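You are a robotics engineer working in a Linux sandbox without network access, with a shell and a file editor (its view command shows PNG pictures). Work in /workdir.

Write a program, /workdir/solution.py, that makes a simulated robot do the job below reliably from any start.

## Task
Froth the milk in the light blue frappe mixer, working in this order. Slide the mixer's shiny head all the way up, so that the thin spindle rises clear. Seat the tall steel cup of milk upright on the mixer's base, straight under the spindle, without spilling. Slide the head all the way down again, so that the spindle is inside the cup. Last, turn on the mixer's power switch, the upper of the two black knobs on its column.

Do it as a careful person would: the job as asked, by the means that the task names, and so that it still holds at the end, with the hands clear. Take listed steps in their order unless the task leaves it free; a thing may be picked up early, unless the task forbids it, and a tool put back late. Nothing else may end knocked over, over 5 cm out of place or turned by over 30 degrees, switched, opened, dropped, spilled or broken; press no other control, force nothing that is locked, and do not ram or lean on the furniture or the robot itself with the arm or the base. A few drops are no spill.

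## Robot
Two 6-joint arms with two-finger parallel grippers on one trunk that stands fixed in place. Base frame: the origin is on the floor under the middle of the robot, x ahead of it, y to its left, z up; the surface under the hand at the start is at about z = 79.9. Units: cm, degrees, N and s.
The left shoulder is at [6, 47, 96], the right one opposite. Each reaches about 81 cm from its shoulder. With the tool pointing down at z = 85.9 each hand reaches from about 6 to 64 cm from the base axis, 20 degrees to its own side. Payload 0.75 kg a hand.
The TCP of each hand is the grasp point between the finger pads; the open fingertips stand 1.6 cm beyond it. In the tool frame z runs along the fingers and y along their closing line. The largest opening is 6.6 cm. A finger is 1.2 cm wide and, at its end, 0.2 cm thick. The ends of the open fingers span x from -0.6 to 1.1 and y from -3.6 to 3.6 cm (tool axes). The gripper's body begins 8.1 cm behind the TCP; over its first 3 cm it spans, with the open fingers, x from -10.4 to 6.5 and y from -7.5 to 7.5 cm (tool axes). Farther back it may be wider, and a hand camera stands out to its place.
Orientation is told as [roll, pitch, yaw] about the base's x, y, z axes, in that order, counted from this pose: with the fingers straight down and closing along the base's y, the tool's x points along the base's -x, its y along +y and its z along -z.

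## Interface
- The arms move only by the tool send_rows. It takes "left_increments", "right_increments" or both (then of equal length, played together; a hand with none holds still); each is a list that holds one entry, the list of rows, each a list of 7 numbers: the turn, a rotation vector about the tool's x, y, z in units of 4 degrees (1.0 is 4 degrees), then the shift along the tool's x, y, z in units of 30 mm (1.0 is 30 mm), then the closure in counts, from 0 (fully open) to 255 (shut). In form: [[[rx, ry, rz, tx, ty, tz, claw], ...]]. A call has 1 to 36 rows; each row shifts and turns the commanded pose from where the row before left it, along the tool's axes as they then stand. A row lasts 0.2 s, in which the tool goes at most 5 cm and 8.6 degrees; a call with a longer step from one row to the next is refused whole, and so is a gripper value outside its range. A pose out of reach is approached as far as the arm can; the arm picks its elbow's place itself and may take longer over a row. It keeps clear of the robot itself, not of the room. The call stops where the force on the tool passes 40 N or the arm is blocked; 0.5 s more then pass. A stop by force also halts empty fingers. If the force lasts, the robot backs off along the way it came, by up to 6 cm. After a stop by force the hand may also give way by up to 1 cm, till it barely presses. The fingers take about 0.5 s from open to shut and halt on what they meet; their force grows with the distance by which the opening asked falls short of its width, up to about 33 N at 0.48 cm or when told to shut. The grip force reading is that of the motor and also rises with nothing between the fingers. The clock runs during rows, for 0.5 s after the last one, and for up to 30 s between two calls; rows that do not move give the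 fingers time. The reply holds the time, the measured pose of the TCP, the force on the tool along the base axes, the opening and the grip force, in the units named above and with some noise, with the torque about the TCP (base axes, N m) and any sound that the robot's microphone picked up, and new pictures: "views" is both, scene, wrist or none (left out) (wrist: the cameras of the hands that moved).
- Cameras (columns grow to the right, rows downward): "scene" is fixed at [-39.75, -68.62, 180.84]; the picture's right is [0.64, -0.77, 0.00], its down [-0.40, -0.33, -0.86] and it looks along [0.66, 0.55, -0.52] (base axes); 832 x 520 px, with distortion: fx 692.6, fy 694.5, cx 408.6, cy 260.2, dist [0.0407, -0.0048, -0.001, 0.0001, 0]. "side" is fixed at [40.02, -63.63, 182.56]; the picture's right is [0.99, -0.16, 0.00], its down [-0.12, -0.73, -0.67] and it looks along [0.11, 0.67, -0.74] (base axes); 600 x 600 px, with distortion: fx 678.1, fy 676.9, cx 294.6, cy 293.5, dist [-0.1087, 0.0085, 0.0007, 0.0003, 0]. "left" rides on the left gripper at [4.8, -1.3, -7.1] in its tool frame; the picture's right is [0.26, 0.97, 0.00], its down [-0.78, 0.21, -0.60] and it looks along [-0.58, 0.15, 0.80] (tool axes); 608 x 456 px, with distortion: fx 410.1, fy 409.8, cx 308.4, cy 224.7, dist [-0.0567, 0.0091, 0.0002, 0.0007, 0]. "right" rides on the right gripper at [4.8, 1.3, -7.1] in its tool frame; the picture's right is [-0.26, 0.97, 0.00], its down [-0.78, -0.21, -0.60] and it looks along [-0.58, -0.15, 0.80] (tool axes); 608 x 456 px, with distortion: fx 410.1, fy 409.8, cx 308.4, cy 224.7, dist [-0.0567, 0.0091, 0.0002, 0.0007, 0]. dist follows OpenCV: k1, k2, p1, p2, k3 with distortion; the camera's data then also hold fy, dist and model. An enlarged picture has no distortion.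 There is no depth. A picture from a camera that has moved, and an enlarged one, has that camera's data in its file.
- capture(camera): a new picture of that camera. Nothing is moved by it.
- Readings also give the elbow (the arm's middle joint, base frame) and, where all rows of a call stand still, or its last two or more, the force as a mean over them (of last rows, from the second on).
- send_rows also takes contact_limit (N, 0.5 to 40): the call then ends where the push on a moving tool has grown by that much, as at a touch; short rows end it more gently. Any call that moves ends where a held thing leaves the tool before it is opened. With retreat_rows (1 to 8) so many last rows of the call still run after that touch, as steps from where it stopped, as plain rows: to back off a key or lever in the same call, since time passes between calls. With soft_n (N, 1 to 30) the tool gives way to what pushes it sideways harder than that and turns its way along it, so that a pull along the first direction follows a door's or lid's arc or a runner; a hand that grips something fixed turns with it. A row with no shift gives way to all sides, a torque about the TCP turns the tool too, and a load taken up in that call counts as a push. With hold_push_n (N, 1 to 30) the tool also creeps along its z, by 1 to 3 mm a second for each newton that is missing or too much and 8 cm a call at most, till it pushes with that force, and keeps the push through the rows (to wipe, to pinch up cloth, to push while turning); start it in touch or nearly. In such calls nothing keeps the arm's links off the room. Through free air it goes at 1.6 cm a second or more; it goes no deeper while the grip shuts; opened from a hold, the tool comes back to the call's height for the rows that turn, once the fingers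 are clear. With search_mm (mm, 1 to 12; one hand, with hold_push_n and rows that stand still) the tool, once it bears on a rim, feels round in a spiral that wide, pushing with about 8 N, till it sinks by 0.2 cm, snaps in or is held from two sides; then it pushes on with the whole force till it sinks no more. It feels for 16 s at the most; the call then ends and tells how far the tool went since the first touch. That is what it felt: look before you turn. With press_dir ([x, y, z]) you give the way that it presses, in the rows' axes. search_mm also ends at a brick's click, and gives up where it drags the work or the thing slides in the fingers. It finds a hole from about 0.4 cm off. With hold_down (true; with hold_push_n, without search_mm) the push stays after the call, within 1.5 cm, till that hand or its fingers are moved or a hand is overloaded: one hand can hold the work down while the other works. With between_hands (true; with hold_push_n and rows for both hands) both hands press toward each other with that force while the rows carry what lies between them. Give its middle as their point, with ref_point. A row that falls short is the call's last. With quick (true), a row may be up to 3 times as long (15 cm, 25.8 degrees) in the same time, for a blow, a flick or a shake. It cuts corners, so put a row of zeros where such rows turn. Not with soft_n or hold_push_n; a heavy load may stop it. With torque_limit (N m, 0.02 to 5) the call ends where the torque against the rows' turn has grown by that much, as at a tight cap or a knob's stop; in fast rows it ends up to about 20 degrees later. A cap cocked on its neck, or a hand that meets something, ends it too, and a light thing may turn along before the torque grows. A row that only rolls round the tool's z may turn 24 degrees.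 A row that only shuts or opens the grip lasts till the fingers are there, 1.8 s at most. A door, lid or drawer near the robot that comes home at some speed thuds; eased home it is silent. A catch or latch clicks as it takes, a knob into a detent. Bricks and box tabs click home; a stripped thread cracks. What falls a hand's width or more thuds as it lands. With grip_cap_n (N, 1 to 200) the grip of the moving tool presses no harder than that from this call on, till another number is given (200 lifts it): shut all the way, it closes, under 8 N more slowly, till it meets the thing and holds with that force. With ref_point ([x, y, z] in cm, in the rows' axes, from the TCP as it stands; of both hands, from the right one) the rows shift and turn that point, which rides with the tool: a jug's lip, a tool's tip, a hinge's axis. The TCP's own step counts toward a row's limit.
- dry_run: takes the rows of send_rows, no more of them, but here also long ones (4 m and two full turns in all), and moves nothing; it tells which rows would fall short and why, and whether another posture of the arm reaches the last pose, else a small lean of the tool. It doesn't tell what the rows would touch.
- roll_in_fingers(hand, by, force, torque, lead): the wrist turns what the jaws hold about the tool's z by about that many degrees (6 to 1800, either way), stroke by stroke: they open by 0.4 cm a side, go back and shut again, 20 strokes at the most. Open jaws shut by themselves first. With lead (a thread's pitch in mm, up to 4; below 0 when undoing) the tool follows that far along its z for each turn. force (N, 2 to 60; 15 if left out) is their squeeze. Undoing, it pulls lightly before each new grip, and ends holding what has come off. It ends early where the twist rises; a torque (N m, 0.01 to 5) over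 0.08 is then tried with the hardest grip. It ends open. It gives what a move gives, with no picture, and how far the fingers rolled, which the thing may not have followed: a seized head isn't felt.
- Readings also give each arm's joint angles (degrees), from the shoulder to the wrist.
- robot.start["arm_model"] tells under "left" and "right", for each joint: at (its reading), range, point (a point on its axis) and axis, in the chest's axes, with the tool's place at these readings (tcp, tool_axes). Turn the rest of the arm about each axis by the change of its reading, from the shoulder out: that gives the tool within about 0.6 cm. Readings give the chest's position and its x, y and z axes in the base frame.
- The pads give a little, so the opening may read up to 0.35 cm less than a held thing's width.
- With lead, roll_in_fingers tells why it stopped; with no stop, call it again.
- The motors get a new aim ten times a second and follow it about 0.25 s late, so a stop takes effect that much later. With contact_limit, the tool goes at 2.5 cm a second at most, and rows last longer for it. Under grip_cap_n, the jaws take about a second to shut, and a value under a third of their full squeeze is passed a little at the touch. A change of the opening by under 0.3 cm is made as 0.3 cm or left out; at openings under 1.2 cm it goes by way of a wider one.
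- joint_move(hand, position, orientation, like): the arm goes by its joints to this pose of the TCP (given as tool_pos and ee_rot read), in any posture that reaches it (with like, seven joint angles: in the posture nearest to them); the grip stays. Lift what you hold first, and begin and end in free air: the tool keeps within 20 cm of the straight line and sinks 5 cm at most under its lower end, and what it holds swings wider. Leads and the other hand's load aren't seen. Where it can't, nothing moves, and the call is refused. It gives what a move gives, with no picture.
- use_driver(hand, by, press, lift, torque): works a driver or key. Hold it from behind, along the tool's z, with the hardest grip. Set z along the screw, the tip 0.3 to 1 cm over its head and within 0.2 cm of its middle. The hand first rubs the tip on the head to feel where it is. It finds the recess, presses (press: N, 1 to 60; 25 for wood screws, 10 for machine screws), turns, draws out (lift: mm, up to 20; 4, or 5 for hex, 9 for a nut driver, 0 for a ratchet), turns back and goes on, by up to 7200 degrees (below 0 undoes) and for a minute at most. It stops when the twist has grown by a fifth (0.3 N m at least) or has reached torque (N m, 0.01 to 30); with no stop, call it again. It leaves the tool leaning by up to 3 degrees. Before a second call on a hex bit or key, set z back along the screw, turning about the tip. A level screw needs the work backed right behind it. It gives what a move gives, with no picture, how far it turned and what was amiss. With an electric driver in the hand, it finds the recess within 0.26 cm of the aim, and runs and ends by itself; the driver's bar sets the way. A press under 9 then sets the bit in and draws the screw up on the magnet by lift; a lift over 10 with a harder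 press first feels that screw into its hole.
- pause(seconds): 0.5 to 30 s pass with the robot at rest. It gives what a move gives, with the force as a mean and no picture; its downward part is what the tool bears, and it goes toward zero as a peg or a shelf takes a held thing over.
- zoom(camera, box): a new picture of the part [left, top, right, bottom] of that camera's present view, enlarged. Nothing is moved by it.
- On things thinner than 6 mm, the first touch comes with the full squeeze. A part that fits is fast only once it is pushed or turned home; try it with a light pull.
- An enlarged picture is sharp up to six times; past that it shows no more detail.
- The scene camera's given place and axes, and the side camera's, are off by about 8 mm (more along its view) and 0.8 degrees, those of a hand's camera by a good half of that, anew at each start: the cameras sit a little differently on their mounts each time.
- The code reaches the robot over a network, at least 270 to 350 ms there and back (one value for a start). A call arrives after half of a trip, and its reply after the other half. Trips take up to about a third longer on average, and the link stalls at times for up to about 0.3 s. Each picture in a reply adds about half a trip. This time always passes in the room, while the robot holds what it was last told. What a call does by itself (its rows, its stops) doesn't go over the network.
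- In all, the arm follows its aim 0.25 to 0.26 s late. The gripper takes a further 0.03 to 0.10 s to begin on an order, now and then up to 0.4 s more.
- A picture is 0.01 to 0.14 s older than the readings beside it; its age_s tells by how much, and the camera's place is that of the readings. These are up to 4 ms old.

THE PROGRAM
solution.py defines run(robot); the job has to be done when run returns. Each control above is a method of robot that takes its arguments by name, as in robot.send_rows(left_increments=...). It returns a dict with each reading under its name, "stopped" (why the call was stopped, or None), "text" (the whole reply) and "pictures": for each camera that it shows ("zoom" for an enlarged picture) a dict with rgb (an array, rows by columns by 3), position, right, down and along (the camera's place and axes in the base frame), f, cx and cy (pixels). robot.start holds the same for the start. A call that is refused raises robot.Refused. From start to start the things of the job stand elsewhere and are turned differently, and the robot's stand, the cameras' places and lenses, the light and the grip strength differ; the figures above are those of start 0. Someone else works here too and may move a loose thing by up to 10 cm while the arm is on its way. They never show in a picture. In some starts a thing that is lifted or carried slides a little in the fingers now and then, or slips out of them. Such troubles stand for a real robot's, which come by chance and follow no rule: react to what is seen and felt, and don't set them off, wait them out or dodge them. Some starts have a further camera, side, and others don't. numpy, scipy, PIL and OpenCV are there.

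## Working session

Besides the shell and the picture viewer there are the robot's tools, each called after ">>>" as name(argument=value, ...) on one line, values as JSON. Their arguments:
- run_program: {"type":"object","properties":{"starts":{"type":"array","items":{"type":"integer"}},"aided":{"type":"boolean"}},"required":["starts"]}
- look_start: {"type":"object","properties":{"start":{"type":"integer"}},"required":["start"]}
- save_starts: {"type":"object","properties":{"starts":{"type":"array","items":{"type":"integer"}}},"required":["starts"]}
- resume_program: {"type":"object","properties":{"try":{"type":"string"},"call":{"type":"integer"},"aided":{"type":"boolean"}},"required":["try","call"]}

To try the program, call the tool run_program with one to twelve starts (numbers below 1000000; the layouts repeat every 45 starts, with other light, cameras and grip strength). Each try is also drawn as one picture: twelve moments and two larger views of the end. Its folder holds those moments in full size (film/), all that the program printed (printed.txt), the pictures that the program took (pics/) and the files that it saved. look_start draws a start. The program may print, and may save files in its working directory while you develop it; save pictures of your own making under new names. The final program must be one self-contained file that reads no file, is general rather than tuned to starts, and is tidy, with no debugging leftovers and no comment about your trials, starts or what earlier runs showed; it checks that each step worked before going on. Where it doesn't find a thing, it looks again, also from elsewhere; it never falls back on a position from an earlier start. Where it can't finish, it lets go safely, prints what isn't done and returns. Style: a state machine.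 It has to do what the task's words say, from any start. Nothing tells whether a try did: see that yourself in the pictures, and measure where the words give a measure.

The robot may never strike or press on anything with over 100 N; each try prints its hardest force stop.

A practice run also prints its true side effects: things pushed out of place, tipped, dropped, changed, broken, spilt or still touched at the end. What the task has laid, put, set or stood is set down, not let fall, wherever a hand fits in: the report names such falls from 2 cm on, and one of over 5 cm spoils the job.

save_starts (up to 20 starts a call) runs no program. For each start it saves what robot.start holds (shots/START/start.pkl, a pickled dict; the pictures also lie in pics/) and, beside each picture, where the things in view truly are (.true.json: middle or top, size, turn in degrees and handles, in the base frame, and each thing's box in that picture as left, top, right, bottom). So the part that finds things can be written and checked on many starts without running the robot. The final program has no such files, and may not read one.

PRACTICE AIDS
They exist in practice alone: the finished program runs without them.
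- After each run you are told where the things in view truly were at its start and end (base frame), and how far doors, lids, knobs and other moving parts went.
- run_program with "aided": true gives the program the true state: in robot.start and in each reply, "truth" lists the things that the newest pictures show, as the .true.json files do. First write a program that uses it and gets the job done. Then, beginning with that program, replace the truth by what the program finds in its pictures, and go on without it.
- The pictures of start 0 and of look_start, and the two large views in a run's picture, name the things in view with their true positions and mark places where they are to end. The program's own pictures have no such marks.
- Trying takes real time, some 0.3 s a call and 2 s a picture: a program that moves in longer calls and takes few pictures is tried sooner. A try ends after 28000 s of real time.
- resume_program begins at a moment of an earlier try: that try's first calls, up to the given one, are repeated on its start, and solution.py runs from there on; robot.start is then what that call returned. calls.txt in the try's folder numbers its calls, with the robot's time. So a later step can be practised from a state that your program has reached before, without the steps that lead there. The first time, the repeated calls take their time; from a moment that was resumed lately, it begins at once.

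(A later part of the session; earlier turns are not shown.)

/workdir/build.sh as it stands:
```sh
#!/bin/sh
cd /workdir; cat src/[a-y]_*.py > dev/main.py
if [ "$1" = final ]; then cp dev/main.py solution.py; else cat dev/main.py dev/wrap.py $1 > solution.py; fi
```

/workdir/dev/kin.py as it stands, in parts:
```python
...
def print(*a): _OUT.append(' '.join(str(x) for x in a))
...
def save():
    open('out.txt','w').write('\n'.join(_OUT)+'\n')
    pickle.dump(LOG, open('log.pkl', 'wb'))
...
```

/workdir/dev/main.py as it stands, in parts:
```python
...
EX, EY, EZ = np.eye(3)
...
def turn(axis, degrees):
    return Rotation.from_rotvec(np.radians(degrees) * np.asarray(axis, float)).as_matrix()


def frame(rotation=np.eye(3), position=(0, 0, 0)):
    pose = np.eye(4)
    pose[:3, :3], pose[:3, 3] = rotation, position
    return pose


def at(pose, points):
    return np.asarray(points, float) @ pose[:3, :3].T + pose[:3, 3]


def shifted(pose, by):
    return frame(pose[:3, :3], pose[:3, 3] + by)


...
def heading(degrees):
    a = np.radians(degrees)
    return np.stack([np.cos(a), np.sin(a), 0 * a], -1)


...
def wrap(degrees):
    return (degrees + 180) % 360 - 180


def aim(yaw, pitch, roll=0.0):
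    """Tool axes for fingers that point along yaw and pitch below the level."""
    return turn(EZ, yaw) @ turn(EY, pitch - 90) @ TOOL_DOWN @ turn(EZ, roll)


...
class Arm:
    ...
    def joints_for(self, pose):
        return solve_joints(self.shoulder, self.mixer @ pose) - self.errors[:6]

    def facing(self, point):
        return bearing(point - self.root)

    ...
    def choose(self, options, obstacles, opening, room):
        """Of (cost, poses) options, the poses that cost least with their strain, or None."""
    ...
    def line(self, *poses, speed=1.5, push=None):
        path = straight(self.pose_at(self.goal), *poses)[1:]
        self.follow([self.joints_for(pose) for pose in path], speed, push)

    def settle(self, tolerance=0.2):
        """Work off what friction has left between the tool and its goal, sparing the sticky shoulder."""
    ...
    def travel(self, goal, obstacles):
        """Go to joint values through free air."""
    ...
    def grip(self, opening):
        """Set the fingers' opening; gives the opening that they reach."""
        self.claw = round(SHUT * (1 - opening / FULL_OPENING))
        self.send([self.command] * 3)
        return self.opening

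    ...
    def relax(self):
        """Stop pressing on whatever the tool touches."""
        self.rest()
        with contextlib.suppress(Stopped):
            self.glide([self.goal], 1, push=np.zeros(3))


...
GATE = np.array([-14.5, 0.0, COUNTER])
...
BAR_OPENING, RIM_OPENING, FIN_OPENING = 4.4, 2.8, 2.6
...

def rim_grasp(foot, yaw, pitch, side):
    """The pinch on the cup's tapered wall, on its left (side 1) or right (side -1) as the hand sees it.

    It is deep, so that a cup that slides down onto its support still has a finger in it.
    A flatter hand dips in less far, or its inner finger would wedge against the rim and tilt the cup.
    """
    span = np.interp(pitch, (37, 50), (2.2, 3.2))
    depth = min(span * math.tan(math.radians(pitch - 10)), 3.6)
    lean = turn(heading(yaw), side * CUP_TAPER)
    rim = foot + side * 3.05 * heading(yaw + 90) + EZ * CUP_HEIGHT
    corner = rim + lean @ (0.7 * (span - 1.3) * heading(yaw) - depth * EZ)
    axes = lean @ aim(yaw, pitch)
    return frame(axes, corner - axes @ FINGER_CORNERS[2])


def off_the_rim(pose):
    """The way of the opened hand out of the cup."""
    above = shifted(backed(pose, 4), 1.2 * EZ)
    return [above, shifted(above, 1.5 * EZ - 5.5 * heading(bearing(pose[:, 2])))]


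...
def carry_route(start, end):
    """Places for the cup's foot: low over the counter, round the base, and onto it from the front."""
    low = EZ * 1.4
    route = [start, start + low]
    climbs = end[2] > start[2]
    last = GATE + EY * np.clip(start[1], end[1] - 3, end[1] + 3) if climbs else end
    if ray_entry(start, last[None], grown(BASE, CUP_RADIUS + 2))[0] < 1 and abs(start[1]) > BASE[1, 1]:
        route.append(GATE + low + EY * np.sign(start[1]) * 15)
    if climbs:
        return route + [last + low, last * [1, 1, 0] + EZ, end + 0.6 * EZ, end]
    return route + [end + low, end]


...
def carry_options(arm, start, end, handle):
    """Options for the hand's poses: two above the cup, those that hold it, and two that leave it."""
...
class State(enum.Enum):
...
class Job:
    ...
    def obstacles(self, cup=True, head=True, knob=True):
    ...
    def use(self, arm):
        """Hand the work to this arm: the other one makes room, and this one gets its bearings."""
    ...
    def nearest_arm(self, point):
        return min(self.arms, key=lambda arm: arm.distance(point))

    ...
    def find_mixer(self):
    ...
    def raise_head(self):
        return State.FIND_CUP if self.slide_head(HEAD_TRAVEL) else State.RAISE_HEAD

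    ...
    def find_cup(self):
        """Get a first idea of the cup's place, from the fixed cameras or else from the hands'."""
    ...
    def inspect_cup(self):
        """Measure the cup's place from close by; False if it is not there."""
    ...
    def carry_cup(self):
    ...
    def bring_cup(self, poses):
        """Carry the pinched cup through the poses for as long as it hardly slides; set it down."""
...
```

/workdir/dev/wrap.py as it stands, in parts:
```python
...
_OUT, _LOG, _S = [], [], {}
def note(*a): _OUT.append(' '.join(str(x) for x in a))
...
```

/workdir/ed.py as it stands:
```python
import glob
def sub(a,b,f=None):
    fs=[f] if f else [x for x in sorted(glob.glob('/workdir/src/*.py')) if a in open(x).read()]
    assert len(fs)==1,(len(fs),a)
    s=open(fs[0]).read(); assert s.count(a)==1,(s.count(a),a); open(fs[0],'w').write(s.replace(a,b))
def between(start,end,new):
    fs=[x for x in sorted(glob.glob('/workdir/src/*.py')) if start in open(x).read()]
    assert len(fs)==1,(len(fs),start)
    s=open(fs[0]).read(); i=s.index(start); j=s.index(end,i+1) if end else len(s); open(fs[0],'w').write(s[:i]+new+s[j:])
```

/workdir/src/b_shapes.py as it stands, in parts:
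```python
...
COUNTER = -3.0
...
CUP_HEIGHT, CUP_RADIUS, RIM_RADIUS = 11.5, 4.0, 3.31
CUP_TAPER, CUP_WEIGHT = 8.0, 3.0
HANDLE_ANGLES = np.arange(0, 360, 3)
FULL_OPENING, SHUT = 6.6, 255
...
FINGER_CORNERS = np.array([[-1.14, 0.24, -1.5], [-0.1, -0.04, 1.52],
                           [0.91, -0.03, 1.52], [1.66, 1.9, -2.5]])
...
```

>>> run_program(starts=[2022,58,390], aided=true)

```text
start 2022: the program ran to its end; ended at 353 s after 153 calls; force stops 0; side effects: none; picture: runs/050_start2022/film.png
truly, at the start (base frame, cm): mixer head middle [66.0, -4.3, 106.6], slid to 12.0 (shut 0.0, open 12.0); tall mixer cup middle [59.5, 11.9, 85.5], turned 115.0 degrees; mixer cup stand top [65.0, -4.3, 82.8], turned -86.0 degrees; power switch of the frappe mixer middle [74.5, -13.2, 105.3], turned to 0.0 degrees (shut 0.0, open 90.0); juicer cover middle [49.6, 50.4, 117.2], turned to 0.0 degrees (shut 0.0, open 95.0); juicer start key middle [49.7, 47.7, 131.8], slid to -0.0 (shut 0.0, open 0.4); power switch of the orange juicer middle [49.8, 36.7, 131.8], turned to 90.0 degrees (shut 0.0, open 90.0); sparkling water key middle [57.6, -48.0, 114.3], slid to -0.0 (shut 0.0, open 0.4); still water key middle [56.9, -38.0, 114.3], slid to -0.0 (shut 0.0, open 0.4); right squeezing drum middle [60.0, 44.4, 118.8], turned to -0.0 degrees (shut 0.0, open 360.0); left squeezing drum middle [59.0, 58.4, 118.8], turned to -0.0 degrees (shut 0.0, open 360.0); peel drawer middle [55.2, 61.1, 88.2], slid to 0.0 (shut 0.0, open 11.0); white-lidded ginseng canister middle [28.9, 79.3, 88.0], turned -86.0 degrees
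truly, at the end (base frame, cm): mixer head middle [66.0, -4.3, 106.6], slid to 12.0 (shut 0.0, open 12.0); tall mixer cup middle [65.9, -5.9, 88.5], turned 110.0 degrees; mixer cup stand top [65.0, -4.3, 82.8], turned -86.0 degrees; power switch of the frappe mixer middle [74.5, -13.2, 105.3], turned to 90.0 degrees (shut 0.0, open 90.0); juicer cover middle [49.6, 50.4, 117.2], turned to 0.0 degrees (shut 0.0, open 95.0); juicer start key middle [49.7, 47.7, 131.8], slid to -0.0 (shut 0.0, open 0.4); power switch of the orange juicer middle [49.8, 36.7, 131.8], turned to 90.0 degrees (shut 0.0, open 90.0); sparkling water key middle [57.6, -48.0, 114.3], slid to -0.0 (shut 0.0, open 0.4); still water key middle [56.9, -38.0, 114.3], slid to -0.0 (shut 0.0, open 0.4); right squeezing drum middle [60.0, 44.4, 118.8], turned to -0.0 degrees (shut 0.0, open 360.0); left squeezing drum middle [59.0, 58.4, 118.8], turned to -0.0 degrees (shut 0.0, open 360.0); peel drawer middle [55.2, 61.1, 88.2], slid to 0.0 (shut 0.0, open 11.0); white-lidded ginseng canister middle [28.9, 79.3, 88.0], turned -86.0 degrees
truly, parts that move: mixer head slides from 0 (shut) to 120 (open) mm: 120 at the start, -0 to 120 on the way, 120 at the end; power switch of the frappe mixer turns from 0 (shut) to 90 (open) degrees: 0 at the start, 0 to 90 on the way, 90 at the end; juicer cover turns from 0 (shut) to 95 (open) degrees: 0 at the start, 0 to 0 on the way, 0 at the end; juicer start key slides from 0 (shut) to 4 (open) mm: -0 at the start, -0 to -0 on the way, -0 at the end; power switch of the orange juicer turns from 0 (shut) to 90 (open) degrees: 90 at the start, 90 to 90 on the way, 90 at the end; sparkling water key slides from 0 (shut) to 4 (open) mm: -0 at the start, -0 to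 -0 on the way, -0 at the end; still water key slides from 0 (shut) to 4 (open) mm: -0 at the start, -0 to -0 on the way, -0 at the end; right squeezing drum turns from 0 (shut) to 360 (open) degrees: -0 at the start, -0 to -0 on the way, -0 at the end
Done: the cup is seated, the head is down and the power is on.
[1, 1, 1, 2, 2, 1, 2, 1, 0] stops 0

start 58: the program ran to its end; ended at 277 s after 119 calls; force stops 0; side effects: none; picture: runs/050_start58/film.png
truly, at the start (base frame, cm): mixer head middle [70.3, -19.0, 107.7], slid to 12.0 (shut 0.0, open 12.0); tall mixer cup middle [47.3, 3.5, 86.6], turned 27.0 degrees; mixer cup stand top [69.3, -19.1, 83.8], turned -83.0 degrees; power switch of the frappe mixer middle [79.2, -27.5, 106.3], turned to 0.0 degrees (shut 0.0, open 90.0); juicer cover middle [51.3, 34.9, 118.3], turned to 0.0 degrees (shut 0.0, open 95.0); left squeezing drum middle [60.4, 43.3, 119.8], turned to -0.0 degrees (shut 0.0, open 360.0); white-lidded ginseng canister middle [29.4, 62.8, 89.0], turned -83.0 degrees; juicer start key middle [51.6, 32.2, 132.8], slid to -0.0 (shut 0.0, open 0.4); still water key middle [62.7, -53.1, 115.3], slid to -0.0 (shut 0.0, open 0.4); mixer rinse key middle [47.4, 76.5, 104.0], slid to -0.0 (shut 0.0, open 0.4); right squeezing drum middle [62.0, 29.4, 119.8], turned to -0.0 degrees (shut 0.0, open 360.0); peel drawer middle [56.4, 45.9, 89.3], slid to 0.0 (shut 0.0, open 11.0); sparkling water key middle [63.9, -63.0, 115.3], slid to -0.0 (shut 0.0, open 0.4); power switch of the orange juicer middle [52.2, 21.2, 132.8], turned to 90.0 degrees (shut 0.0, open 90.0); powder door middle [47.6, 85.0, 123.9], turned to 0.0 degrees (shut 0.0, open 95.0); ginseng key middle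 [46.4, 84.9, 104.0], slid to -0.0 (shut 0.0, open 0.4)
truly, at the end (base frame, cm): mixer head middle [70.3, -19.0, 107.7], slid to 12.0 (shut 0.0, open 12.0); tall mixer cup middle [68.1, -17.9, 89.6], turned -44.0 degrees; mixer cup stand top [69.3, -19.1, 83.8], turned -83.0 degrees; power switch of the frappe mixer middle [79.2, -27.5, 106.3], turned to 90.0 degrees (shut 0.0, open 90.0); juicer cover middle [51.3, 34.9, 118.3], turned to 0.0 degrees (shut 0.0, open 95.0); left squeezing drum middle [60.4, 43.3, 119.8], turned to -0.0 degrees (shut 0.0, open 360.0); white-lidded ginseng canister middle [29.4, 62.8, 89.0], turned -83.0 degrees; juicer start key middle [51.6, 32.2, 132.8], slid to -0.0 (shut 0.0, open 0.4); still water key middle [62.7, -53.1, 115.3], slid to -0.0 (shut 0.0, open 0.4); mixer rinse key middle [47.4, 76.5, 104.0], slid to -0.0 (shut 0.0, open 0.4); right squeezing drum middle [62.0, 29.4, 119.8], turned to -0.0 degrees (shut 0.0, open 360.0); peel drawer middle [56.4, 45.9, 89.3], slid to 0.0 (shut 0.0, open 11.0); sparkling water key middle [63.9, -63.0, 115.3], slid to -0.0 (shut 0.0, open 0.4); power switch of the orange juicer middle [52.2, 21.2, 132.8], turned to 90.0 degrees (shut 0.0, open 90.0); powder door middle [47.6, 85.0, 123.9], turned to 0.0 degrees (shut 0.0, open 95.0); ginseng key middle [46.4, 84.9, 104.0], slid to -0.0 (shut 0.0, open 0.4)
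truly, parts that move: mixer head slides from 0 (shut) to 120 (open) mm: 120 at the start, -0 to 120 on the way, 120 at the end; power switch of the frappe mixer turns from 0 (shut) to 90 (open) degrees: 0 at the start, 0 to 90 on the way, 90 at the end; juicer cover turns from 0 (shut) to 95 (open) degrees: 0 at the start, 0 to 0 on the way, 0 at the end; left squeezing drum turns from 0 (shut) to 360 (open) degrees: -0 at the start, -0 to -0 on the way, -0 at the end; juicer start key slides from 0 (shut) to 4 (open) mm: -0 at the start, -0 to -0 on the way, -0 at the end; still water key slides from 0 (shut) to 4 (open) mm: -0 at the start, -0 to -0 on the way, -0 at the end; mixer rinse key slides from 0 (shut) to 4 (open) mm: -0 at the start, -0 to -0 on the way, -0 at the end; right squeezing drum turns from 0 (shut) to 360 (open) degrees: -0 at the start, -0 to -0 on the way, -0 at the end
Done: the cup is seated, the head is down and the power is on.
[1, 1, 1, 1, 2, 1, 2, 1, 0] stops 0

start 390: the program ran to its end; ended at 319 s after 141 calls; force stops 0; side effects: none; picture: runs/050_start390/film.png
truly, at the start (base frame, cm): mixer head middle [65.0, -15.9, 106.6], slid to 12.0 (shut 0.0, open 12.0); tall mixer cup middle [51.1, 11.3, 85.5], turned 36.0 degrees; mixer cup stand top [64.0, -15.9, 82.8], turned -89.0 degrees; power switch of the frappe mixer middle [73.1, -25.2, 105.2], turned to 0.0 degrees (shut 0.0, open 90.0); juicer cover middle [51.3, 39.5, 117.2], turned to 0.0 degrees (shut 0.0, open 95.0); still water key middle [54.3, -49.2, 114.2], slid to -0.0 (shut 0.0, open 0.4); sparkling water key middle [54.5, -59.2, 114.2], slid to -0.0 (shut 0.0, open 0.4); juicer start key middle [51.3, 36.8, 131.8], slid to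 -0.0 (shut 0.0, open 0.4); left squeezing drum middle [61.1, 47.0, 118.8], turned to -0.0 degrees (shut 0.0, open 360.0); power switch of the orange juicer middle [50.8, 25.8, 131.8], turned to 90.0 degrees (shut 0.0, open 90.0); right squeezing drum middle [61.4, 33.0, 118.8], turned to -0.0 degrees (shut 0.0, open 360.0); white-lidded ginseng canister middle [32.1, 69.4, 87.9], turned -89.0 degrees; peel drawer middle [57.4, 49.9, 88.2], slid to 0.0 (shut 0.0, open 11.0); mixer rinse key middle [51.3, 81.3, 103.0], slid to -0.0 (shut 0.0, open 0.4)
truly, at the end (base frame, cm): mixer head middle [65.0, -15.9, 106.6], slid to 12.0 (shut 0.0, open 12.0); tall mixer cup middle [62.5, -15.1, 88.5], turned -32.0 degrees; mixer cup stand top [64.0, -15.9, 82.8], turned -89.0 degrees; power switch of the frappe mixer middle [73.1, -25.2, 105.2], turned to 90.0 degrees (shut 0.0, open 90.0); juicer cover middle [51.3, 39.5, 117.2], turned to 0.0 degrees (shut 0.0, open 95.0); still water key middle [54.3, -49.2, 114.2], slid to -0.0 (shut 0.0, open 0.4); sparkling water key middle [54.5, -59.2, 114.2], slid to -0.0 (shut 0.0, open 0.4); juicer start key middle [51.3, 36.8, 131.8], slid to -0.0 (shut 0.0, open 0.4); left squeezing drum middle [61.1, 47.0, 118.8], turned to -0.0 degrees (shut 0.0, open 360.0); power switch of the orange juicer middle [50.8, 25.8, 131.8], turned to 90.0 degrees (shut 0.0, open 90.0); right squeezing drum middle [61.4, 33.0, 118.8], turned to -0.0 degrees (shut 0.0, open 360.0); white-lidded ginseng canister middle [32.1, 69.4, 87.9], turned -89.0 degrees; peel drawer middle [57.4, 49.9, 88.2], slid to 0.0 (shut 0.0, open 11.0); mixer rinse key middle [51.3, 81.3, 103.0], slid to -0.0 (shut 0.0, open 0.4)
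truly, parts that move: mixer head slides from 0 (shut) to 120 (open) mm: 120 at the start, -0 to 120 on the way, 120 at the end; power switch of the frappe mixer turns from 0 (shut) to 90 (open) degrees: 0 at the start, 0 to 90 on the way, 90 at the end; juicer cover turns from 0 (shut) to 95 (open) degrees: 0 at the start, 0 to 0 on the way, 0 at the end; still water key slides from 0 (shut) to 4 (open) mm: -0 at the start, -0 to -0 on the way, -0 at the end; sparkling water key slides from 0 (shut) to 4 (open) mm: -0 at the start, -0 to -0 on the way, -0 at the end; juicer start key slides from 0 (shut) to 4 (open) mm: -0 at the start, -0 to -0 on the way, -0 at the end; left squeezing drum turns from 0 (shut) to 360 (open) degrees: -0 at the start, -0 to -0 on the way, -0 at the end; power switch of the orange juicer turns from 0 (shut) to 90 (open) degrees: 90 at the start, 90 to 90 on the way, 90 at the end
Done: the cup is seated, the head is down and the power is on.
[1, 1, 1, 2, 2, 1, 2, 1, 0] stops 0
```

```bash
cd /workdir && cat > cr.sh <<'E'
#!/bin/sh
# compact carry log of a dev run: cr.sh 050_start58
grep -E "^==|held|^[0-9.]+ . (grip<carry|line<bring|line<set_down|relax<set_down)" runs/$1/out.txt | grep -vE "_HEAD ->|SWITCH_ON ->|FROTH|FIND_MIXER" | sed -E 's/ K0.0//; s/ H1[12].[0-9]//; s/<(carry|bring)_cup//; s/<set_down/_d/; s/ F \[[^]]*\]//; s/ q \[[^]]*\]//; s/ e \[[^ ]* [^ ]* ([^]]*)\]/ e\1/; s/^[0-9.]+ //; s/; the commanded.*//' | tr '\n' '~' | sed 's/~held/ |/g' | tr '~' '\n'
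E
chmod +x cr.sh; ./cr.sh 050_start2022
```

```text
== FIND_CUP -> CARRY_CUP
l grip [-9.1 23.1 13.2] e0.4 w 2.8 C[-4.9 18.1 -3. ] t0 h-69
l grip [-1.9 20.1 7.1] e0.3 w 0.64 C[-3.8 17.5 -2.8] t2 h-54 | 0.57 0.05
l line [-2.2 20.3 8.5] e0.2 w 0.57 C[-3.8 17.8 -1.5] t4 h-53 | 0.63 0.05
l line [-10.9 16.7 8.6] e0.3 w 0.56 C[-12.8 14.6 -1.5] t4 h-61 | 0.65 0.05
l line [-21.6 5.7 8.2] e-0.1 w 0.56 C[-24.1 4.2 -1.8] t4 h-75 | 0.63 0.05
l line_d [-21.6 5.6 7.4] e0.3 w 0.56 C[-24.1 4.1 -2.6] t4 h-75
l line_d [-21.5 5.5 7.3] e0.6 w 0.56 C[-24. 4.1 -2.6] t4 h-75
l relax_d [-21.5 5.5 7.3] e0. w 0.56 C[-24. 4.1 -2.6] t4 h-75
l grip [-21.4 5.6 7.3] e0.  w 2.76 C[-23.7 3.9 -3. ] t0 h-75
== CARRY_CUP -> CARRY_CUP
r grip [-28.8 -1.5 13.3] e0.  w 2.8 C[-23.8 3.9 -3. ] t0 h-75
r grip [-26.3 6.4 7.7] e0.1 w 0.83 C[-23.5 4.6 -3. ] t2 h-65 | 0.55 0.25
r line [-26.5 6.4 8.8] e-0.2 w 0.41 C[-22.6 6. -1.6] t17 h-49 | 0.72 0.65
r line [-16.6 1.5 9.5] e0.2 w 0.41 C[-12.8 0.3 -1. ] t17 h-63 | 0.73 0.85
r line [-16. 0.8 11.4] e-0.7 w 0.41 C[-12.3 -0.6 1. ] t17 h-64 | 0.73 0.85
r line [-5.1 -1.3 12.1] e0.4 w 0.32 C[-2. -3.4 1.4] t19 h-79 | 0.72 0.85
r line_d [-5. -1.3 11.5] e0.2 w 0.31 C[-2. -3.4 0.9] t20 h-79
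r relax_d [-5. -1.3 11.6] e0.1 w 0.32 C[-2. -3.4 0.9] t19 h-79
r grip [-5. -1.3 11.7] e0.1 w 2.81 C[-1.3 -2.8 0.7] t13 h-80
== CARRY_CUP -> SEAT_CUP
== SEAT_CUP -> SEAT_CUP
== SEAT_CUP -> LOWER_HEAD
```

```bash
cd /workdir && ./cr.sh 050_start58; ./cr.sh 050_start390; grep -B8 "w 0.83" runs/050_start2022/out.txt | cut -c1-130; ls runs/050_start2022/pics | grep right.png | tr '\n' ' '; ls dev
```

```text
== FIND_CUP -> CARRY_CUP
r grip [-21.5 19.3 13.1] e-0.2 w 2.79 C[-17.6 25.6 -3. ] t0 h-159
r grip [-14.6 23.9 7.9] e0.3 w 0.65 C[-17. 26.2 -2.8] t3 h-167 | 0.66 0.15
r line [-14.7 23.7 8.4] e-0.8 w 0.4 C[-16.7 26.6 -2.3] t8 h-175 | 0.71 0.55
r line [-12.6 -3.7 9.8] e0.2 w 0.37 C[-12.9 -0.1 -1.1] t11 h157 | 0.72 0.50
r line [-12.4 -4.8 12.2] e0.2 w 0.37 C[-12.8 -1.2 1.2] t11 h156 | 0.70 0.60
r line [-3.2 -7.7 12.4] e0.7 w 0.37 C[-2.6 -4.2 1.5] t12 h142 | 0.70 0.70
r line_d [-3.2 -7.8 11.5] e0.2 w 0.37 C[-2.6 -4.2 0.5] t12 h142
r relax_d [-3.2 -7.8 11.5] e-0. w 0.37 C[-2.6 -4.2 0.5] t12 h142
r grip [-3.2 -7.8 11.5] e0. w 2.76 C[-2.2 -4.4 0.4] t6 h135
== CARRY_CUP -> SEAT_CUP
== SEAT_CUP -> SEAT_CUP
== SEAT_CUP -> LOWER_HEAD
== FIND_CUP -> CARRY_CUP
l grip [-18.6 29.8 13.7] e0.1 w 2.79 C[-11. 28.4 -3. ] t0 h-145
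l grip [-10.1 31.8 8.4] e0.3 w 0.76 C[-10.1 28.6 -3. ] t1 h-131 | 0.63 -0.55
l line [-10.2 32. 9.7] e-0.1 w 0.71 C[-10. 28.9 -2. ] t3 h-130 | 0.56 -0.65
l line [-22.5 16.3 9.8] e0.1 w 0.69 C[-24.1 13.7 -1.8] t4 h-168 | 0.57 -0.65
l line_d [-22.4 16.2 8.8] e0.5 w 0.69 C[-23.9 13.7 -2.8] t4 h-168
l line_d [-22.3 16.2 8.7] e0.8 w 0.69 C[-23.9 13.6 -3. ] t4 h-168
l relax_d [-22.2 16.2 8.8] e0.  w 0.69 C[-23.7 13.6 -2.8] t4 h-167
l grip [-22.3 16.2 8.8] e0.  w 2.79 C[-23.4 13.5 -3. ] t0 h-167
== CARRY_CUP -> CARRY_CUP
r grip [-26.3 7.4 13.2] e0.1 w 2.79 C[-23.5 13.6 -3. ] t0 h-167
r grip [-20. 12.5 7.5] e0.3 w 0.78 C[-22.6 14. -3. ] t1 h-179 | 0.64 -0.05
r line [-20.1 12.2 8.6] e-0.1 w 0.71 C[-22.4 13.8 -2.1] t5 h178 | 0.64 -0.05
r line [-11.8 -3.7 8.7] e-0.  w 0.71 C[-13.4 -1.3 -2. ] t6 h160 | 0.62 0.25
r line [-11.7 -3.8 11.6] e-0.  w 0.71 C[-13.3 -1.4 0.9] t6 h160 | 0.66 0.20
r line [-1.8 -7.2 11.7] e0.5 w 0.71 C[-3. -4.5 0.9] t6 h153 | 0.62 0.25
r line_d [-1.9 -7.1 10.9] e0.4 w 0.71 C[-3.1 -4.4 0.2] t6 h153
r line_d [-1.8 -7.2 10.9] e0.7 w 0.71 C[-3. -4.4 0.2] t6 h153
r relax_d [-1.8 -7.2 10.8] e-0. w 0.71 C[-3. -4.4 0.2] t6 h153
r grip [-1.7 -7.3 10.9] e0.1 w 2.79 C[-2.8 -4.6 -0. ] t0 h148
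== CARRY_CUP -> SEAT_CUP
== SEAT_CUP -> SEAT_CUP
== SEAT_CUP -> LOWER_HEAD
144.5 r travel<carry_cup [-28.7 -1.5 13.4] e [0.1 -0. 0.1] F [11 12 -1] w 6.59 q [44 10 106 38 33 -49] C[-23.8 3.9 -3. ] t0 h-75 H
144.5 r learn_lag<travel [-28.7 -1.5 13.4] e [0.1 -0. 0.1] F [11 12 -1] w 6.59 q [44 10 106 38 33 -49] C[-23.8 3.9 -3. ] t0 h-75 H
146.2 r grip<carry_cup [-28.8 -1.5 13.3] e [0.1 -0. 0. ] F [13 12 -1] w 2.8 q [44 10 107 39 32 -50] C[-23.8 3.9 -3. ] t0 h-75 H12.
148.4 r line<carry_cup [-27. 3.6 11.9] e [0.2 -0.1 0.1] F [-9 -13 1] w 2.8 q [48 19 96 36 31 -43] C[-23.8 3.9 -3. ] t0 h-75 H12.0 
150.1 r settle<carry_cup [-27.1 3.8 11.8] e [0.1 0. -0. ] F [-8 -9 2] w 2.8 q [48 19 96 36 31 -43] C[-23.8 3.9 -3. ] t0 h-75 H12.0
look 13 r 6 dq [-0.1 0.1 -0.1 -0.7 1.6 2.3] off [-0. -0. 0.]
cups 0.78 [-23.94 3.88 -3. ]
153.8 r line<carry_cup [-26.3 6.3 7.6] e [0.1 0. -0. ] F [-9 -12 3] w 2.8 q [50 27 93 40 27 -47] C[-23.8 3.9 -3. ] t0 h-75 H12.0 K
155.5 r grip<carry_cup [-26.3 6.4 7.7] e [0.2 0.1 0.1] F [-10 -12 1] w 0.83 q [50 27 93 39 27 -46] C[-23.5 4.6 -3. ] t2 h-65 H12.0
000_right.png 002_right.png 006_right.png 009_right.png 011_right.png 014_right.png 042_right.png 086_right.png 092_right.png 096_right.png 098_right.png 103_right.png 106_right.png 110_right.png 118_right.png 120_right.png 138_right.png 160_right.png 162_right.png 165_right.png 184_right.png e1.py
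e2.py
e3.py
e4.py
e5.py
e6.py
e7.py
e8.py
final_v2.py
final_v3.py
kin.py
knobs.pkl
main.py
peek.py
src_v3
tk.py
tm.py
vis0.py
wrap.py
x1.py
x20.py
x21.py
x22.py
x23.py
```

```bash
cd /workdir && ls runs/050_start390/pics | grep right.png | tr '\n' ' '; python3 - <<'E'
from PIL import Image
import glob
a=[f'runs/050_start2022/pics/{n}_right.png' for n in ('096','098')]
b=sorted(glob.glob('runs/050_start390/pics/*_right.png'))[9:11]
ims=[Image.open(f).rotate(90,expand=True).resize((342,456)) for f in a+b]
M=Image.new('RGB',(342*4,456))
for i,m in enumerate(ims): M.paste(m,(i*342,0))
M.save('/tmp/g.png')
E
```

```text
000_right.png 002_right.png 006_right.png 009_right.png 011_right.png 014_right.png 042_right.png 085_right.png 090_right.png 094_right.png 096_right.png 099_right.png 101_right.png 104_right.png 114_right.png 128_right.png 149_right.png 151_right.png 153_right.png 172_right.png 
```

View /tmp/g.png

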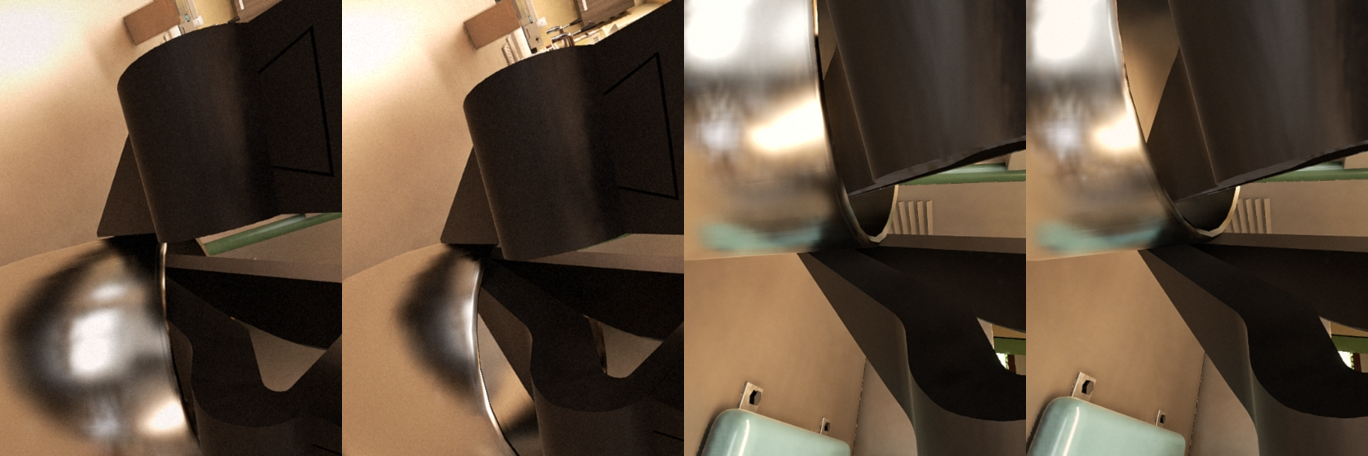

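```bash
cd /workdir && python3 - <<'E'
import pickle
L=pickle.load(open('runs/050_start2022/log.pkl','rb'))
for e in L:
    for t in (e.get('r',{}).get('truth') or []):
        if t['name']=='tall mixer cup' and t.get('tilt',0)==17: print(t); raise SystemExit
E
```

```text
{'name': 'tall mixer cup', 'centre': [43.2, -1.2, 86.9], 'size': [11.3, 8.0, 11.5], 'yaw': 135.0, 'tilt': 17, 'foot_top_z': [80.0, 93.7]}
```

```bash
cd /workdir && cat > dev/g1.py <<'E'
def grasp(foot, yaw, pitch, side, depth, lean, ahead):
    L = turn(heading(yaw), side * lean)
    corner = foot + side * 3.3 * heading(yaw + 90) + EZ * (CUP_HEIGHT - 1.5) + L @ (ahead * heading(yaw) - (depth - 1.5) * EZ)
    axes = L @ aim(yaw, pitch)
    return frame(axes, corner - axes @ FINGER_CORNERS[2])
def cup(a):
    c = [t for t in a.reply['truth'] if t['name'] == 'tall mixer cup'][0]
    return at(inv(_S['M']), np.array(c['centre']) + 1.65 * heading(c.get('yaw', 0)) - 5.75 * EZ), c.get('yaw', 0), c.get('tilt', 0)
SETS = list(itertools.product(((50, 2.6), (58, 3.2), (66, 3.6)), (0, 5, 10), (0.0, 0.6, 1.2, 1.8)))
def body(job):
    job.find_mixer(); job.find_cup(); job.use(job.nearest_arm(job.cup)); job.inspect_cup()
    a = job.arm; c0, y0, _ = cup(a); bias = (job.cup - c0); home = job.cup; yaw = a.facing(home); out = []
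    for n, ((pitch, depth), lean, ahead) in enumerate(SETS):
        side = 1 if (n + n // 4) % 2 else -1
        c, y, t = cup(a)
        if t > 30: break
        foot = np.r_[(c + bias)[:2], COUNTER]; g = grasp(foot, yaw, pitch, side, depth, lean, ahead); up = off_the_rim(g)
        if n == 0: a.travel(a.joints_for(up[1]), job.obstacles()); a.grip(RIM_OPENING)
        try:
            a.line(up[1], up[0]); a.settle(); a.line(g, speed=0.7); p0 = a.pose; high = (p0 - g)[2, 3]
            w0 = a.grip(0); a.line(shifted(g, EZ * 1.8), push=EZ * 3)
            g2 = grasp(home, yaw + np.clip(wrap(y0 - cup(a)[1]), -15, 15), pitch, side, depth, lean, ahead)
            c1, y1, t1 = cup(a); d = c1 - c - (a.pose - p0)[:3, 3]
            out.append('p%d d%.1f l%d a%.1f s%+d hi%.1f w %.2f %.2f tilt %d yaw %d fwd %.1f out %.1f up %.1f' % (pitch, depth, lean, ahead, side, high, w0, a.opening, t1, side * wrap(y1 - y), d @ heading(yaw), side * d @ heading(yaw + 90), d[2]))
            a.line(shifted(g2, EZ * 1.8), g2, speed=1)
        except Stopped as e: out.append('stopped %s' % e)
        a.relax(); a.grip(RIM_OPENING); a.line(*off_the_rim(a.pose), speed=1)
    open('g.txt', 'w').write('\n'.join(out) + '\n')
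E
./build.sh dev/g1.py
```

```text
(no output)
```

>>> run_program(starts=[40], aided=true)

```text
start 40: the program ran to its end; ended at 905 s after 368 calls; force stops 0; side effects: none; picture: runs/051_start40/film.png
truly, at the start (base frame, cm): mixer head middle [60.3, -1.4, 106.1], slid to 12.0 (shut 0.0, open 12.0); tall mixer cup middle [46.0, 22.1, 85.0], turned -179.0 degrees; mixer cup stand top [59.3, -1.4, 82.3], turned -89.0 degrees; power switch of the frappe mixer middle [68.4, -10.8, 104.8], turned to 0.0 degrees (shut 0.0, open 90.0); juicer cover middle [46.7, 54.0, 116.7], turned to 0.0 degrees (shut 0.0, open 95.0); sparkling water key middle [49.7, -44.7, 113.8], slid to -0.0 (shut 0.0, open 0.4); still water key middle [49.5, -34.7, 113.8], slid to -0.0 (shut 0.0, open 0.4); juicer start key middle [46.7, 51.3, 131.3], slid to -0.0 (shut 0.0, open 0.4); power switch of the orange juicer middle [46.2, 40.3, 131.3], turned to 90.0 degrees (shut 0.0, open 90.0); right squeezing drum middle [56.8, 47.5, 118.3], turned to -0.0 degrees (shut 0.0, open 360.0); left squeezing drum middle [56.5, 61.5, 118.3], turned to -0.0 degrees (shut 0.0, open 360.0); power switch of the cream whipper middle [51.7, -75.1, 99.3], turned to 90.0 degrees (shut 0.0, open 90.0); peel drawer middle [52.8, 64.4, 87.7], slid to 0.0 (shut 0.0, open 11.0)
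truly, at the end (base frame, cm): mixer head middle [60.3, -1.4, 106.1], slid to 12.0 (shut 0.0, open 12.0); tall mixer cup middle [48.4, 21.1, 85.0], turned -178.0 degrees; mixer cup stand top [59.3, -1.4, 82.3], turned -89.0 degrees; power switch of the frappe mixer middle [68.4, -10.8, 104.8], turned to 0.0 degrees (shut 0.0, open 90.0); sparkling water key middle [49.7, -44.7, 113.8], slid to -0.0 (shut 0.0, open 0.4); still water key middle [49.5, -34.7, 113.8], slid to -0.0 (shut 0.0, open 0.4); mixer spindle middle [59.3, -1.4, 90.2], turned to 0.0 degrees (shut 0.0, open 360.0); right squeezing drum middle [56.8, 47.5, 118.3], turned to -0.0 degrees (shut 0.0, open 360.0); juicer cover middle [46.7, 54.0, 116.7], turned to 0.0 degrees (shut 0.0, open 95.0); top tool drawer middle [38.2, 30.1, 60.0], slid to 0.0 (shut 0.0, open 52.0); power switch of the orange juicer middle [46.2, 40.3, 131.3], turned to 90.0 degrees (shut 0.0, open 90.0); power switch of the cream whipper middle [51.7, -75.1, 99.3], turned to 90.0 degrees (shut 0.0, open 90.0); peel drawer middle [52.8, 64.4, 87.7], slid to 0.0 (shut 0.0, open 11.0); juicer start key middle [46.7, 51.3, 131.3], slid to -0.0 (shut 0.0, open 0.4)
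truly, parts that move: mixer head slides from 0 (shut) to 120 (open) mm: 120 at the start, 120 to 120 on the way, 120 at the end; power switch of the frappe mixer turns from 0 (shut) to 90 (open) degrees: 0 at the start, 0 to 0 on the way, 0 at the end; juicer cover turns from 0 (shut) to 95 (open) degrees: 0 at the start, 0 to 0 on the way, 0 at the end; sparkling water key slides from 0 (shut) to 4 (open) mm: -0 at the start, -0 to -0 on the way, -0 at the end; still water key slides from 0 (shut) to 4 (open) mm: -0 at the start, -0 to -0 on the way, -0 at the end; juicer start key slides from 0 (shut) to 4 (open) mm: -0 at the start, -0 to -0 on the way, -0 at the end; power switch of the orange juicer turns from 0 (shut) to 90 (open) degrees: 90 at the start, 90 to 90 on the way, 90 at the end; right squeezing drum turns from 0 (shut) to 360 (open) degrees: -0 at the start, -0 to -0 on the way, -0 at the end
[0, 0, 0, 0, 0, 0, 0, 0, 0] stops 0
```

```bash
cd /workdir && cat runs/051_start40/g.txt
```

```text
p50 d2.6 l0 a0.0 s-1 hi0.4 w 0.76 0.76 tilt 6 yaw -9 fwd -0.6 out -0.4 up 0.4
p50 d2.6 l0 a0.6 s+1 hi0.2 w 0.79 0.47 tilt 11 yaw 7 fwd 0.8 out -0.3 up 0.3
p50 d2.6 l0 a1.2 s-1 hi0.3 w 0.83 0.43 tilt 15 yaw 21 fwd 2.0 out -0.4 up 0.8
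p50 d2.6 l0 a1.8 s+1 hi0.1 w 0.83 0.79 tilt 5 yaw 14 fwd 1.0 out -0.2 up 0.2
p50 d2.6 l5 a0.0 s+1 hi0.5 w 0.65 0.40 tilt 9 yaw 4 fwd 0.5 out -0.2 up 0.3
p50 d2.6 l5 a0.6 s-1 hi0.3 w 0.76 0.72 tilt 1 yaw -1 fwd -0.0 out -0.3 up 0.0
p50 d2.6 l5 a1.2 s+1 hi0.3 w 0.72 0.47 tilt 0 yaw 21 fwd 1.6 out 0.1 up -1.7
p50 d2.6 l5 a1.8 s-1 hi0.2 w 0.68 0.43 tilt 9 yaw 23 fwd 2.0 out -0.5 up 0.4
p50 d2.6 l10 a0.0 s-1 hi0.8 w 0.61 0.40 tilt 5 yaw 1 fwd 0.3 out -0.3 up 0.3
p50 d2.6 l10 a0.6 s+1 hi0.5 w 0.72 0.40 tilt 8 yaw 10 fwd 1.0 out -0.3 up 0.2
p50 d2.6 l10 a1.2 s-1 hi0.3 w 0.79 0.36 tilt 13 yaw 18 fwd 1.8 out -0.5 up 0.4
p50 d2.6 l10 a1.8 s+1 hi0.2 w 0.83 0.68 tilt 5 yaw 17 fwd 1.3 out 0.3 up -0.1
p58 d3.2 l0 a0.0 s+1 hi0.3 w 0.65 0.36 tilt 12 yaw 1 fwd 0.4 out -0.5 up 0.4
p58 d3.2 l0 a0.6 s-1 hi0.5 w 0.68 0.68 tilt 6 yaw 8 fwd 0.5 out -0.4 up 0.4
p58 d3.2 l0 a1.2 s+1 hi0.2 w 0.65 0.65 tilt 5 yaw 12 fwd 0.8 out 0.0 up 0.2
p58 d3.2 l0 a1.8 s-1 hi0.2 w 0.54 0.54 tilt 7 yaw 20 fwd 1.6 out -0.2 up 0.4
p58 d3.2 l5 a0.0 s-1 hi0.3 w 0.76 0.36 tilt 15 yaw 8 fwd 0.9 out -0.8 up 0.8
p58 d3.2 l5 a0.6 s+1 hi0.3 w 0.76 0.76 tilt 1 yaw 2 fwd 0.1 out -0.1 up 0.0
p58 d3.2 l5 a1.2 s-1 hi0.3 w 0.58 0.43 tilt 7 yaw 14 fwd 1.2 out -0.3 up 0.3
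p58 d3.2 l5 a1.8 s+1 hi0.1 w 0.68 0.65 tilt 4 yaw 22 fwd 1.5 out -0.2 up 0.1
p58 d3.2 l10 a0.0 s+1 hi0.6 w 0.61 0.40 tilt 5 yaw 0 fwd 0.2 out -0.0 up 0.2
p58 d3.2 l10 a0.6 s-1 hi0.3 w 0.76 0.65 tilt 5 yaw 2 fwd 0.4 out 0.2 up -0.2
p58 d3.2 l10 a1.2 s+1 hi0.1 w 0.68 0.50 tilt 6 yaw 11 fwd 0.9 out 0.2 up -0.1
p58 d3.2 l10 a1.8 s-1 hi0.3 w 0.65 0.58 tilt 5 yaw 21 fwd 1.5 out 0.2 up -0.2
p66 d3.6 l0 a0.0 s-1 hi0.2 w 0.43 0.32 tilt 14 yaw 12 fwd 0.8 out -0.6 up 1.0
p66 d3.6 l0 a0.6 s+1 hi0.1 w 0.72 0.68 tilt 7 yaw 5 fwd 0.3 out -0.1 up 0.3
p66 d3.6 l0 a1.2 s-1 hi0.4 w 0.50 0.50 tilt 6 yaw 20 fwd 1.3 out -0.2 up 0.5
p66 d3.6 l0 a1.8 s+1 hi0.2 w 0.58 0.40 tilt 17 yaw 37 fwd 3.1 out -0.6 up 0.6
p66 d3.6 l5 a0.0 s+1 hi0.3 w 0.54 0.36 tilt 4 yaw -1 fwd 0.3 out -0.2 up -1.4
p66 d3.6 l5 a0.6 s-1 hi0.1 w 0.47 0.43 tilt 4 yaw 9 fwd 0.6 out -0.4 up 0.2
p66 d3.6 l5 a1.2 s+1 hi0.2 w 0.50 0.50 tilt 3 yaw 19 fwd 1.3 out -0.2 up 0.1
p66 d3.6 l5 a1.8 s-1 hi0.4 w 0.61 0.54 tilt 6 yaw 30 fwd 2.4 out -0.4 up 0.2
p66 d3.6 l10 a0.0 s-1 hi0.2 w 0.68 0.40 tilt 13 yaw 12 fwd 1.2 out -0.2 up 0.3
p66 d3.6 l10 a0.6 s+1 hi0.1 w 0.47 0.32 tilt 5 yaw 13 fwd 1.0 out 0.1 up 0.1
p66 d3.6 l10 a1.2 s-1 hi0.1 w 0.65 0.32 tilt 12 yaw 31 fwd 2.2 out -0.4 up 0.5
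p66 d3.6 l10 a1.8 s+1 hi0.5 w 0.61 0.54 tilt 7 yaw 30 fwd 2.4 out -0.1 up 0.1
```

```bash
cd /workdir && python3 - <<'E'
from ed import *
between('def rim_grasp(','def off_the_rim(','''def rim_grasp(foot, yaw, pitch, side):
    """The pinch on the cup's tapered wall, on its left (side 1) or right (side -1) as the hand sees it.

    It is deep, so that a cup that slides down onto its support still has a finger in it.
    A flatter hand dips in less far, or its inner finger would wedge against the rim and tilt the cup.
    """
    depth = np.interp(pitch, (31, 42, 50, 58), (0.85, 1.5, 2.7, 3.2))
    lean = turn(heading(yaw), side * CUP_TAPER)
    rim = foot + 0.65 * heading(yaw) + side * 3.15 * heading(yaw + 90) + EZ * CUP_HEIGHT
    axes = lean @ aim(yaw, pitch)
    return frame(axes, rim - depth * lean[:, 2] - axes @ FINGER_CORNERS[2])


''')
sub("CUP_TAPER, CUP_WEIGHT = 8.0, 3.0","CUP_TAPER, CUP_WEIGHT = 6.0, 3.0")
E
./build.sh final; python3 - <<'E'
import re,glob,numpy as np
R=[]
for f in sorted(glob.glob('/workdir/runs/0[345]*/out.txt')):
    prev=None
    for l in open(f):
        m=re.match(r'([\d.]+) (\w) (\S+) \[([^\]]*)\] e \[([^\]]*)\].* w ([\d.]+) .*C\[([^\]]*)\] t(\d+)',l)
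        if not m: continue
        c=np.array(m[7].split(),float); e=float(m[5].split()[2])
        if m[3]=='line<bring_cup' and prev and prev[0][0]<-11 and prev[0][2]>-0.5 and c[0]>-7: R.append((prev[0][0],prev[0][2],prev[1],c[0],c[2],e))
        prev=(c,e)
np.set_printoptions(precision=1,suppress=True)
print(len(R),'hover x,z,e | end x,z,e'); print(np.percentile(R,[0,10,50,90,100],axis=0))
E
```

```text
43 hover x,z,e | end x,z,e
[[-14.7   0.9  -0.3  -4.5   0.9   0. ]
 [-14.5   1.   -0.2  -4.3   1.    0.1]
 [-13.9   1.4  -0.1  -3.9   1.5   0.3]
 [-13.2   1.8   0.1  -3.1   1.9   0.7]
 [-12.6   2.2   0.3  -2.    2.2   1. ]]
```

```bash
cd /workdir && python3 - <<'E'
from ed import *
sub("last * [1, 1, 0] + EZ, end + 0.6 * EZ, end]","last * [1, 1, 0] + 0.8 * EZ, end + 0.2 * EZ, end]")
E
cat > dev/g2.py <<'E'
def cup(a):
    c = [t for t in a.reply['truth'] if t['name'] == 'tall mixer cup'][0]
    return at(inv(_S['M']), np.array(c['centre']) + 1.65 * heading(c.get('yaw', 0)) - 5.75 * EZ), c.get('yaw', 0), c.get('tilt', 0)
class Loose:
    def __init__(s, robot): s.r, s.row = robot, None
    def __getattr__(s, k): return getattr(s.r, k)
    def send_rows(s, **k):
        rows = next(iter(k.values()))[0]; c = cup(s.arm)[0]
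        if s.row is not None and s.arm.claw == SHUT and c[2] > -0.5 and c[0] < -11 and len(rows) > 8:
            for r in rows[s.row:s.row + 2]: r[6] = 205
            note('== LOOSE', s.row); s.row = None
        return s.r.send_rows(**k)
def body(job):
    job.find_mixer()
    while job.raise_head() is State.RAISE_HEAD: pass
    job.find_cup(); a = job.arm; L = a.robot = Loose(job.robot); L.arm = a; out = []
    for row in (6, 5, 4, 3, 2, 1):
        L.row = row
        for _ in range(4):
            st = job.carry_cup(); out.append('%d %s %s' % (row, st.name, cup(a)))
            if st is not State.CARRY_CUP or cup(a)[2] > 30: break
        if cup(a)[2] > 30 or not job.inspect_cup(): break
        if job.cup_on_base:
            p = a.choose(carry_options(a, GATE - 3 * EX, job.cup, job.handle), job.obstacles(cup=False), RIM_OPENING, 2)[::-1]
            a.travel(a.joints_for(p[0]), job.obstacles()); a.grip(RIM_OPENING); a.line(p[1]); a.settle(); a.line(p[2], speed=0.7); a.grip(0)
            job.bring_cup([shifted(x, 0.6 * EZ) for x in p[3:-3]]); a.grip(RIM_OPENING); a.line(*off_the_rim(a.pose), speed=1); note('== BACK')
    print('\n'.join(out))
E
./build.sh dev/g2.py
```

```text
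(no output)
```

>>> run_program(starts=[39], aided=true)

```text
start 39: the program ran to its end; ended at 501 s after 268 calls; force stops 1, the hardest at 40 N; side effects: mixer cup tipped; spilled 96 ml or g; something was spilt; picture: runs/052_start39/film.png
truly, at the start (base frame, cm): mixer head middle [66.1, -12.5, 106.6], slid to 12.0 (shut 0.0, open 12.0); tall mixer cup middle [50.0, 2.8, 85.5], turned -168.0 degrees; mixer cup stand top [65.1, -12.5, 82.8], turned -95.0 degrees; power switch of the frappe mixer middle [73.1, -22.7, 105.3], turned to 0.0 degrees (shut 0.0, open 90.0); still water key middle [51.7, -44.4, 114.3], slid to -0.0 (shut 0.0, open 0.4); sparkling water key middle [50.8, -54.4, 114.3], slid to -0.0 (shut 0.0, open 0.4); juicer cover middle [58.5, 44.1, 117.2], turned to 0.0 degrees (shut 0.0, open 95.0); juicer start key middle [58.3, 41.3, 131.8], slid to -0.0 (shut 0.0, open 0.4); power switch of the orange juicer middle [56.6, 30.5, 131.8], turned to 90.0 degrees (shut 0.0, open 90.0); white-lidded ginseng canister middle [42.7, 75.8, 88.0], turned -95.0 degrees
truly, at the end (base frame, cm): mixer head middle [66.1, -12.5, 118.6], slid to 0.0 (shut 0.0, open 12.0); tall mixer cup middle [52.5, -2.0, 82.9], turned -161.0 degrees; mixer cup stand top [65.1, -12.5, 82.8], turned -95.0 degrees; power switch of the frappe mixer middle [73.1, -22.7, 105.3], turned to 0.0 degrees (shut 0.0, open 90.0); mixer spindle middle [65.1, -12.5, 102.7], turned to 0.0 degrees (shut 0.0, open 360.0); mixer speed knob middle [73.1, -22.2, 98.3], turned to 0.0 degrees (shut 0.0, open 90.0); still water key middle [51.7, -44.4, 114.3], slid to -0.0 (shut 0.0, open 0.4); juicer cover middle [58.5, 44.1, 117.2], turned to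 0.0 degrees (shut 0.0, open 95.0); juicer start key middle [58.3, 41.3, 131.8], slid to -0.0 (shut 0.0, open 0.4); power switch of the orange juicer middle [56.6, 30.5, 131.8], turned to 90.0 degrees (shut 0.0, open 90.0); sparkling water key middle [50.8, -54.4, 114.3], slid to -0.0 (shut 0.0, open 0.4); white-lidded ginseng canister middle [42.7, 75.8, 88.0], turned -95.0 degrees
truly, parts that move: mixer head slides from 0 (shut) to 120 (open) mm: 120 at the start, -0 to 120 on the way, 0 at the end; power switch of the frappe mixer turns from 0 (shut) to 90 (open) degrees: 0 at the start, 0 to 0 on the way, 0 at the end; still water key slides from 0 (shut) to 4 (open) mm: -0 at the start, -0 to -0 on the way, -0 at the end; sparkling water key slides from 0 (shut) to 4 (open) mm: -0 at the start, -0 to -0 on the way, -0 at the end; juicer cover turns from 0 (shut) to 95 (open) degrees: 0 at the start, 0 to 0 on the way, 0 at the end; juicer start key slides from 0 (shut) to 4 (open) mm: -0 at the start, -0 to -0 on the way, -0 at the end; power switch of the orange juicer turns from 0 (shut) to 90 (open) degrees: 90 at the start, 90 to 90 on the way, 90 at the end; mixer spindle turns from 0 (shut) to 360 (open) degrees: 0 at the start, 0 to 0 on the way, 0 at the end
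6 CARRY_CUP (array([-17.31,  14.86,  -3.05]), -139.0, 0)
6 SEAT_CUP (array([-3.96, -3.73, -0.05]), -135.0, 0)
5 SEAT_CUP (array([-3.86, -3.89, -0.05]), -141.0, 0)
4 SEAT_CUP (array([-3.6 , -3.93, -0.05]), -138.0, 0)
3 SEAT_CUP (array([-13.46,  -1.29,  -3.05]), -133.0, 0)
2 SEAT_CUP (array([-14.37,  -1.72,  -3.05]), -140.0, 0)
1 SEAT_CUP (array([-14.98,   8.69,  -5.65]), -161.0, 90)
[0, 0, 0, 0, 0, 0, 0, 0, 0] stops 1
```

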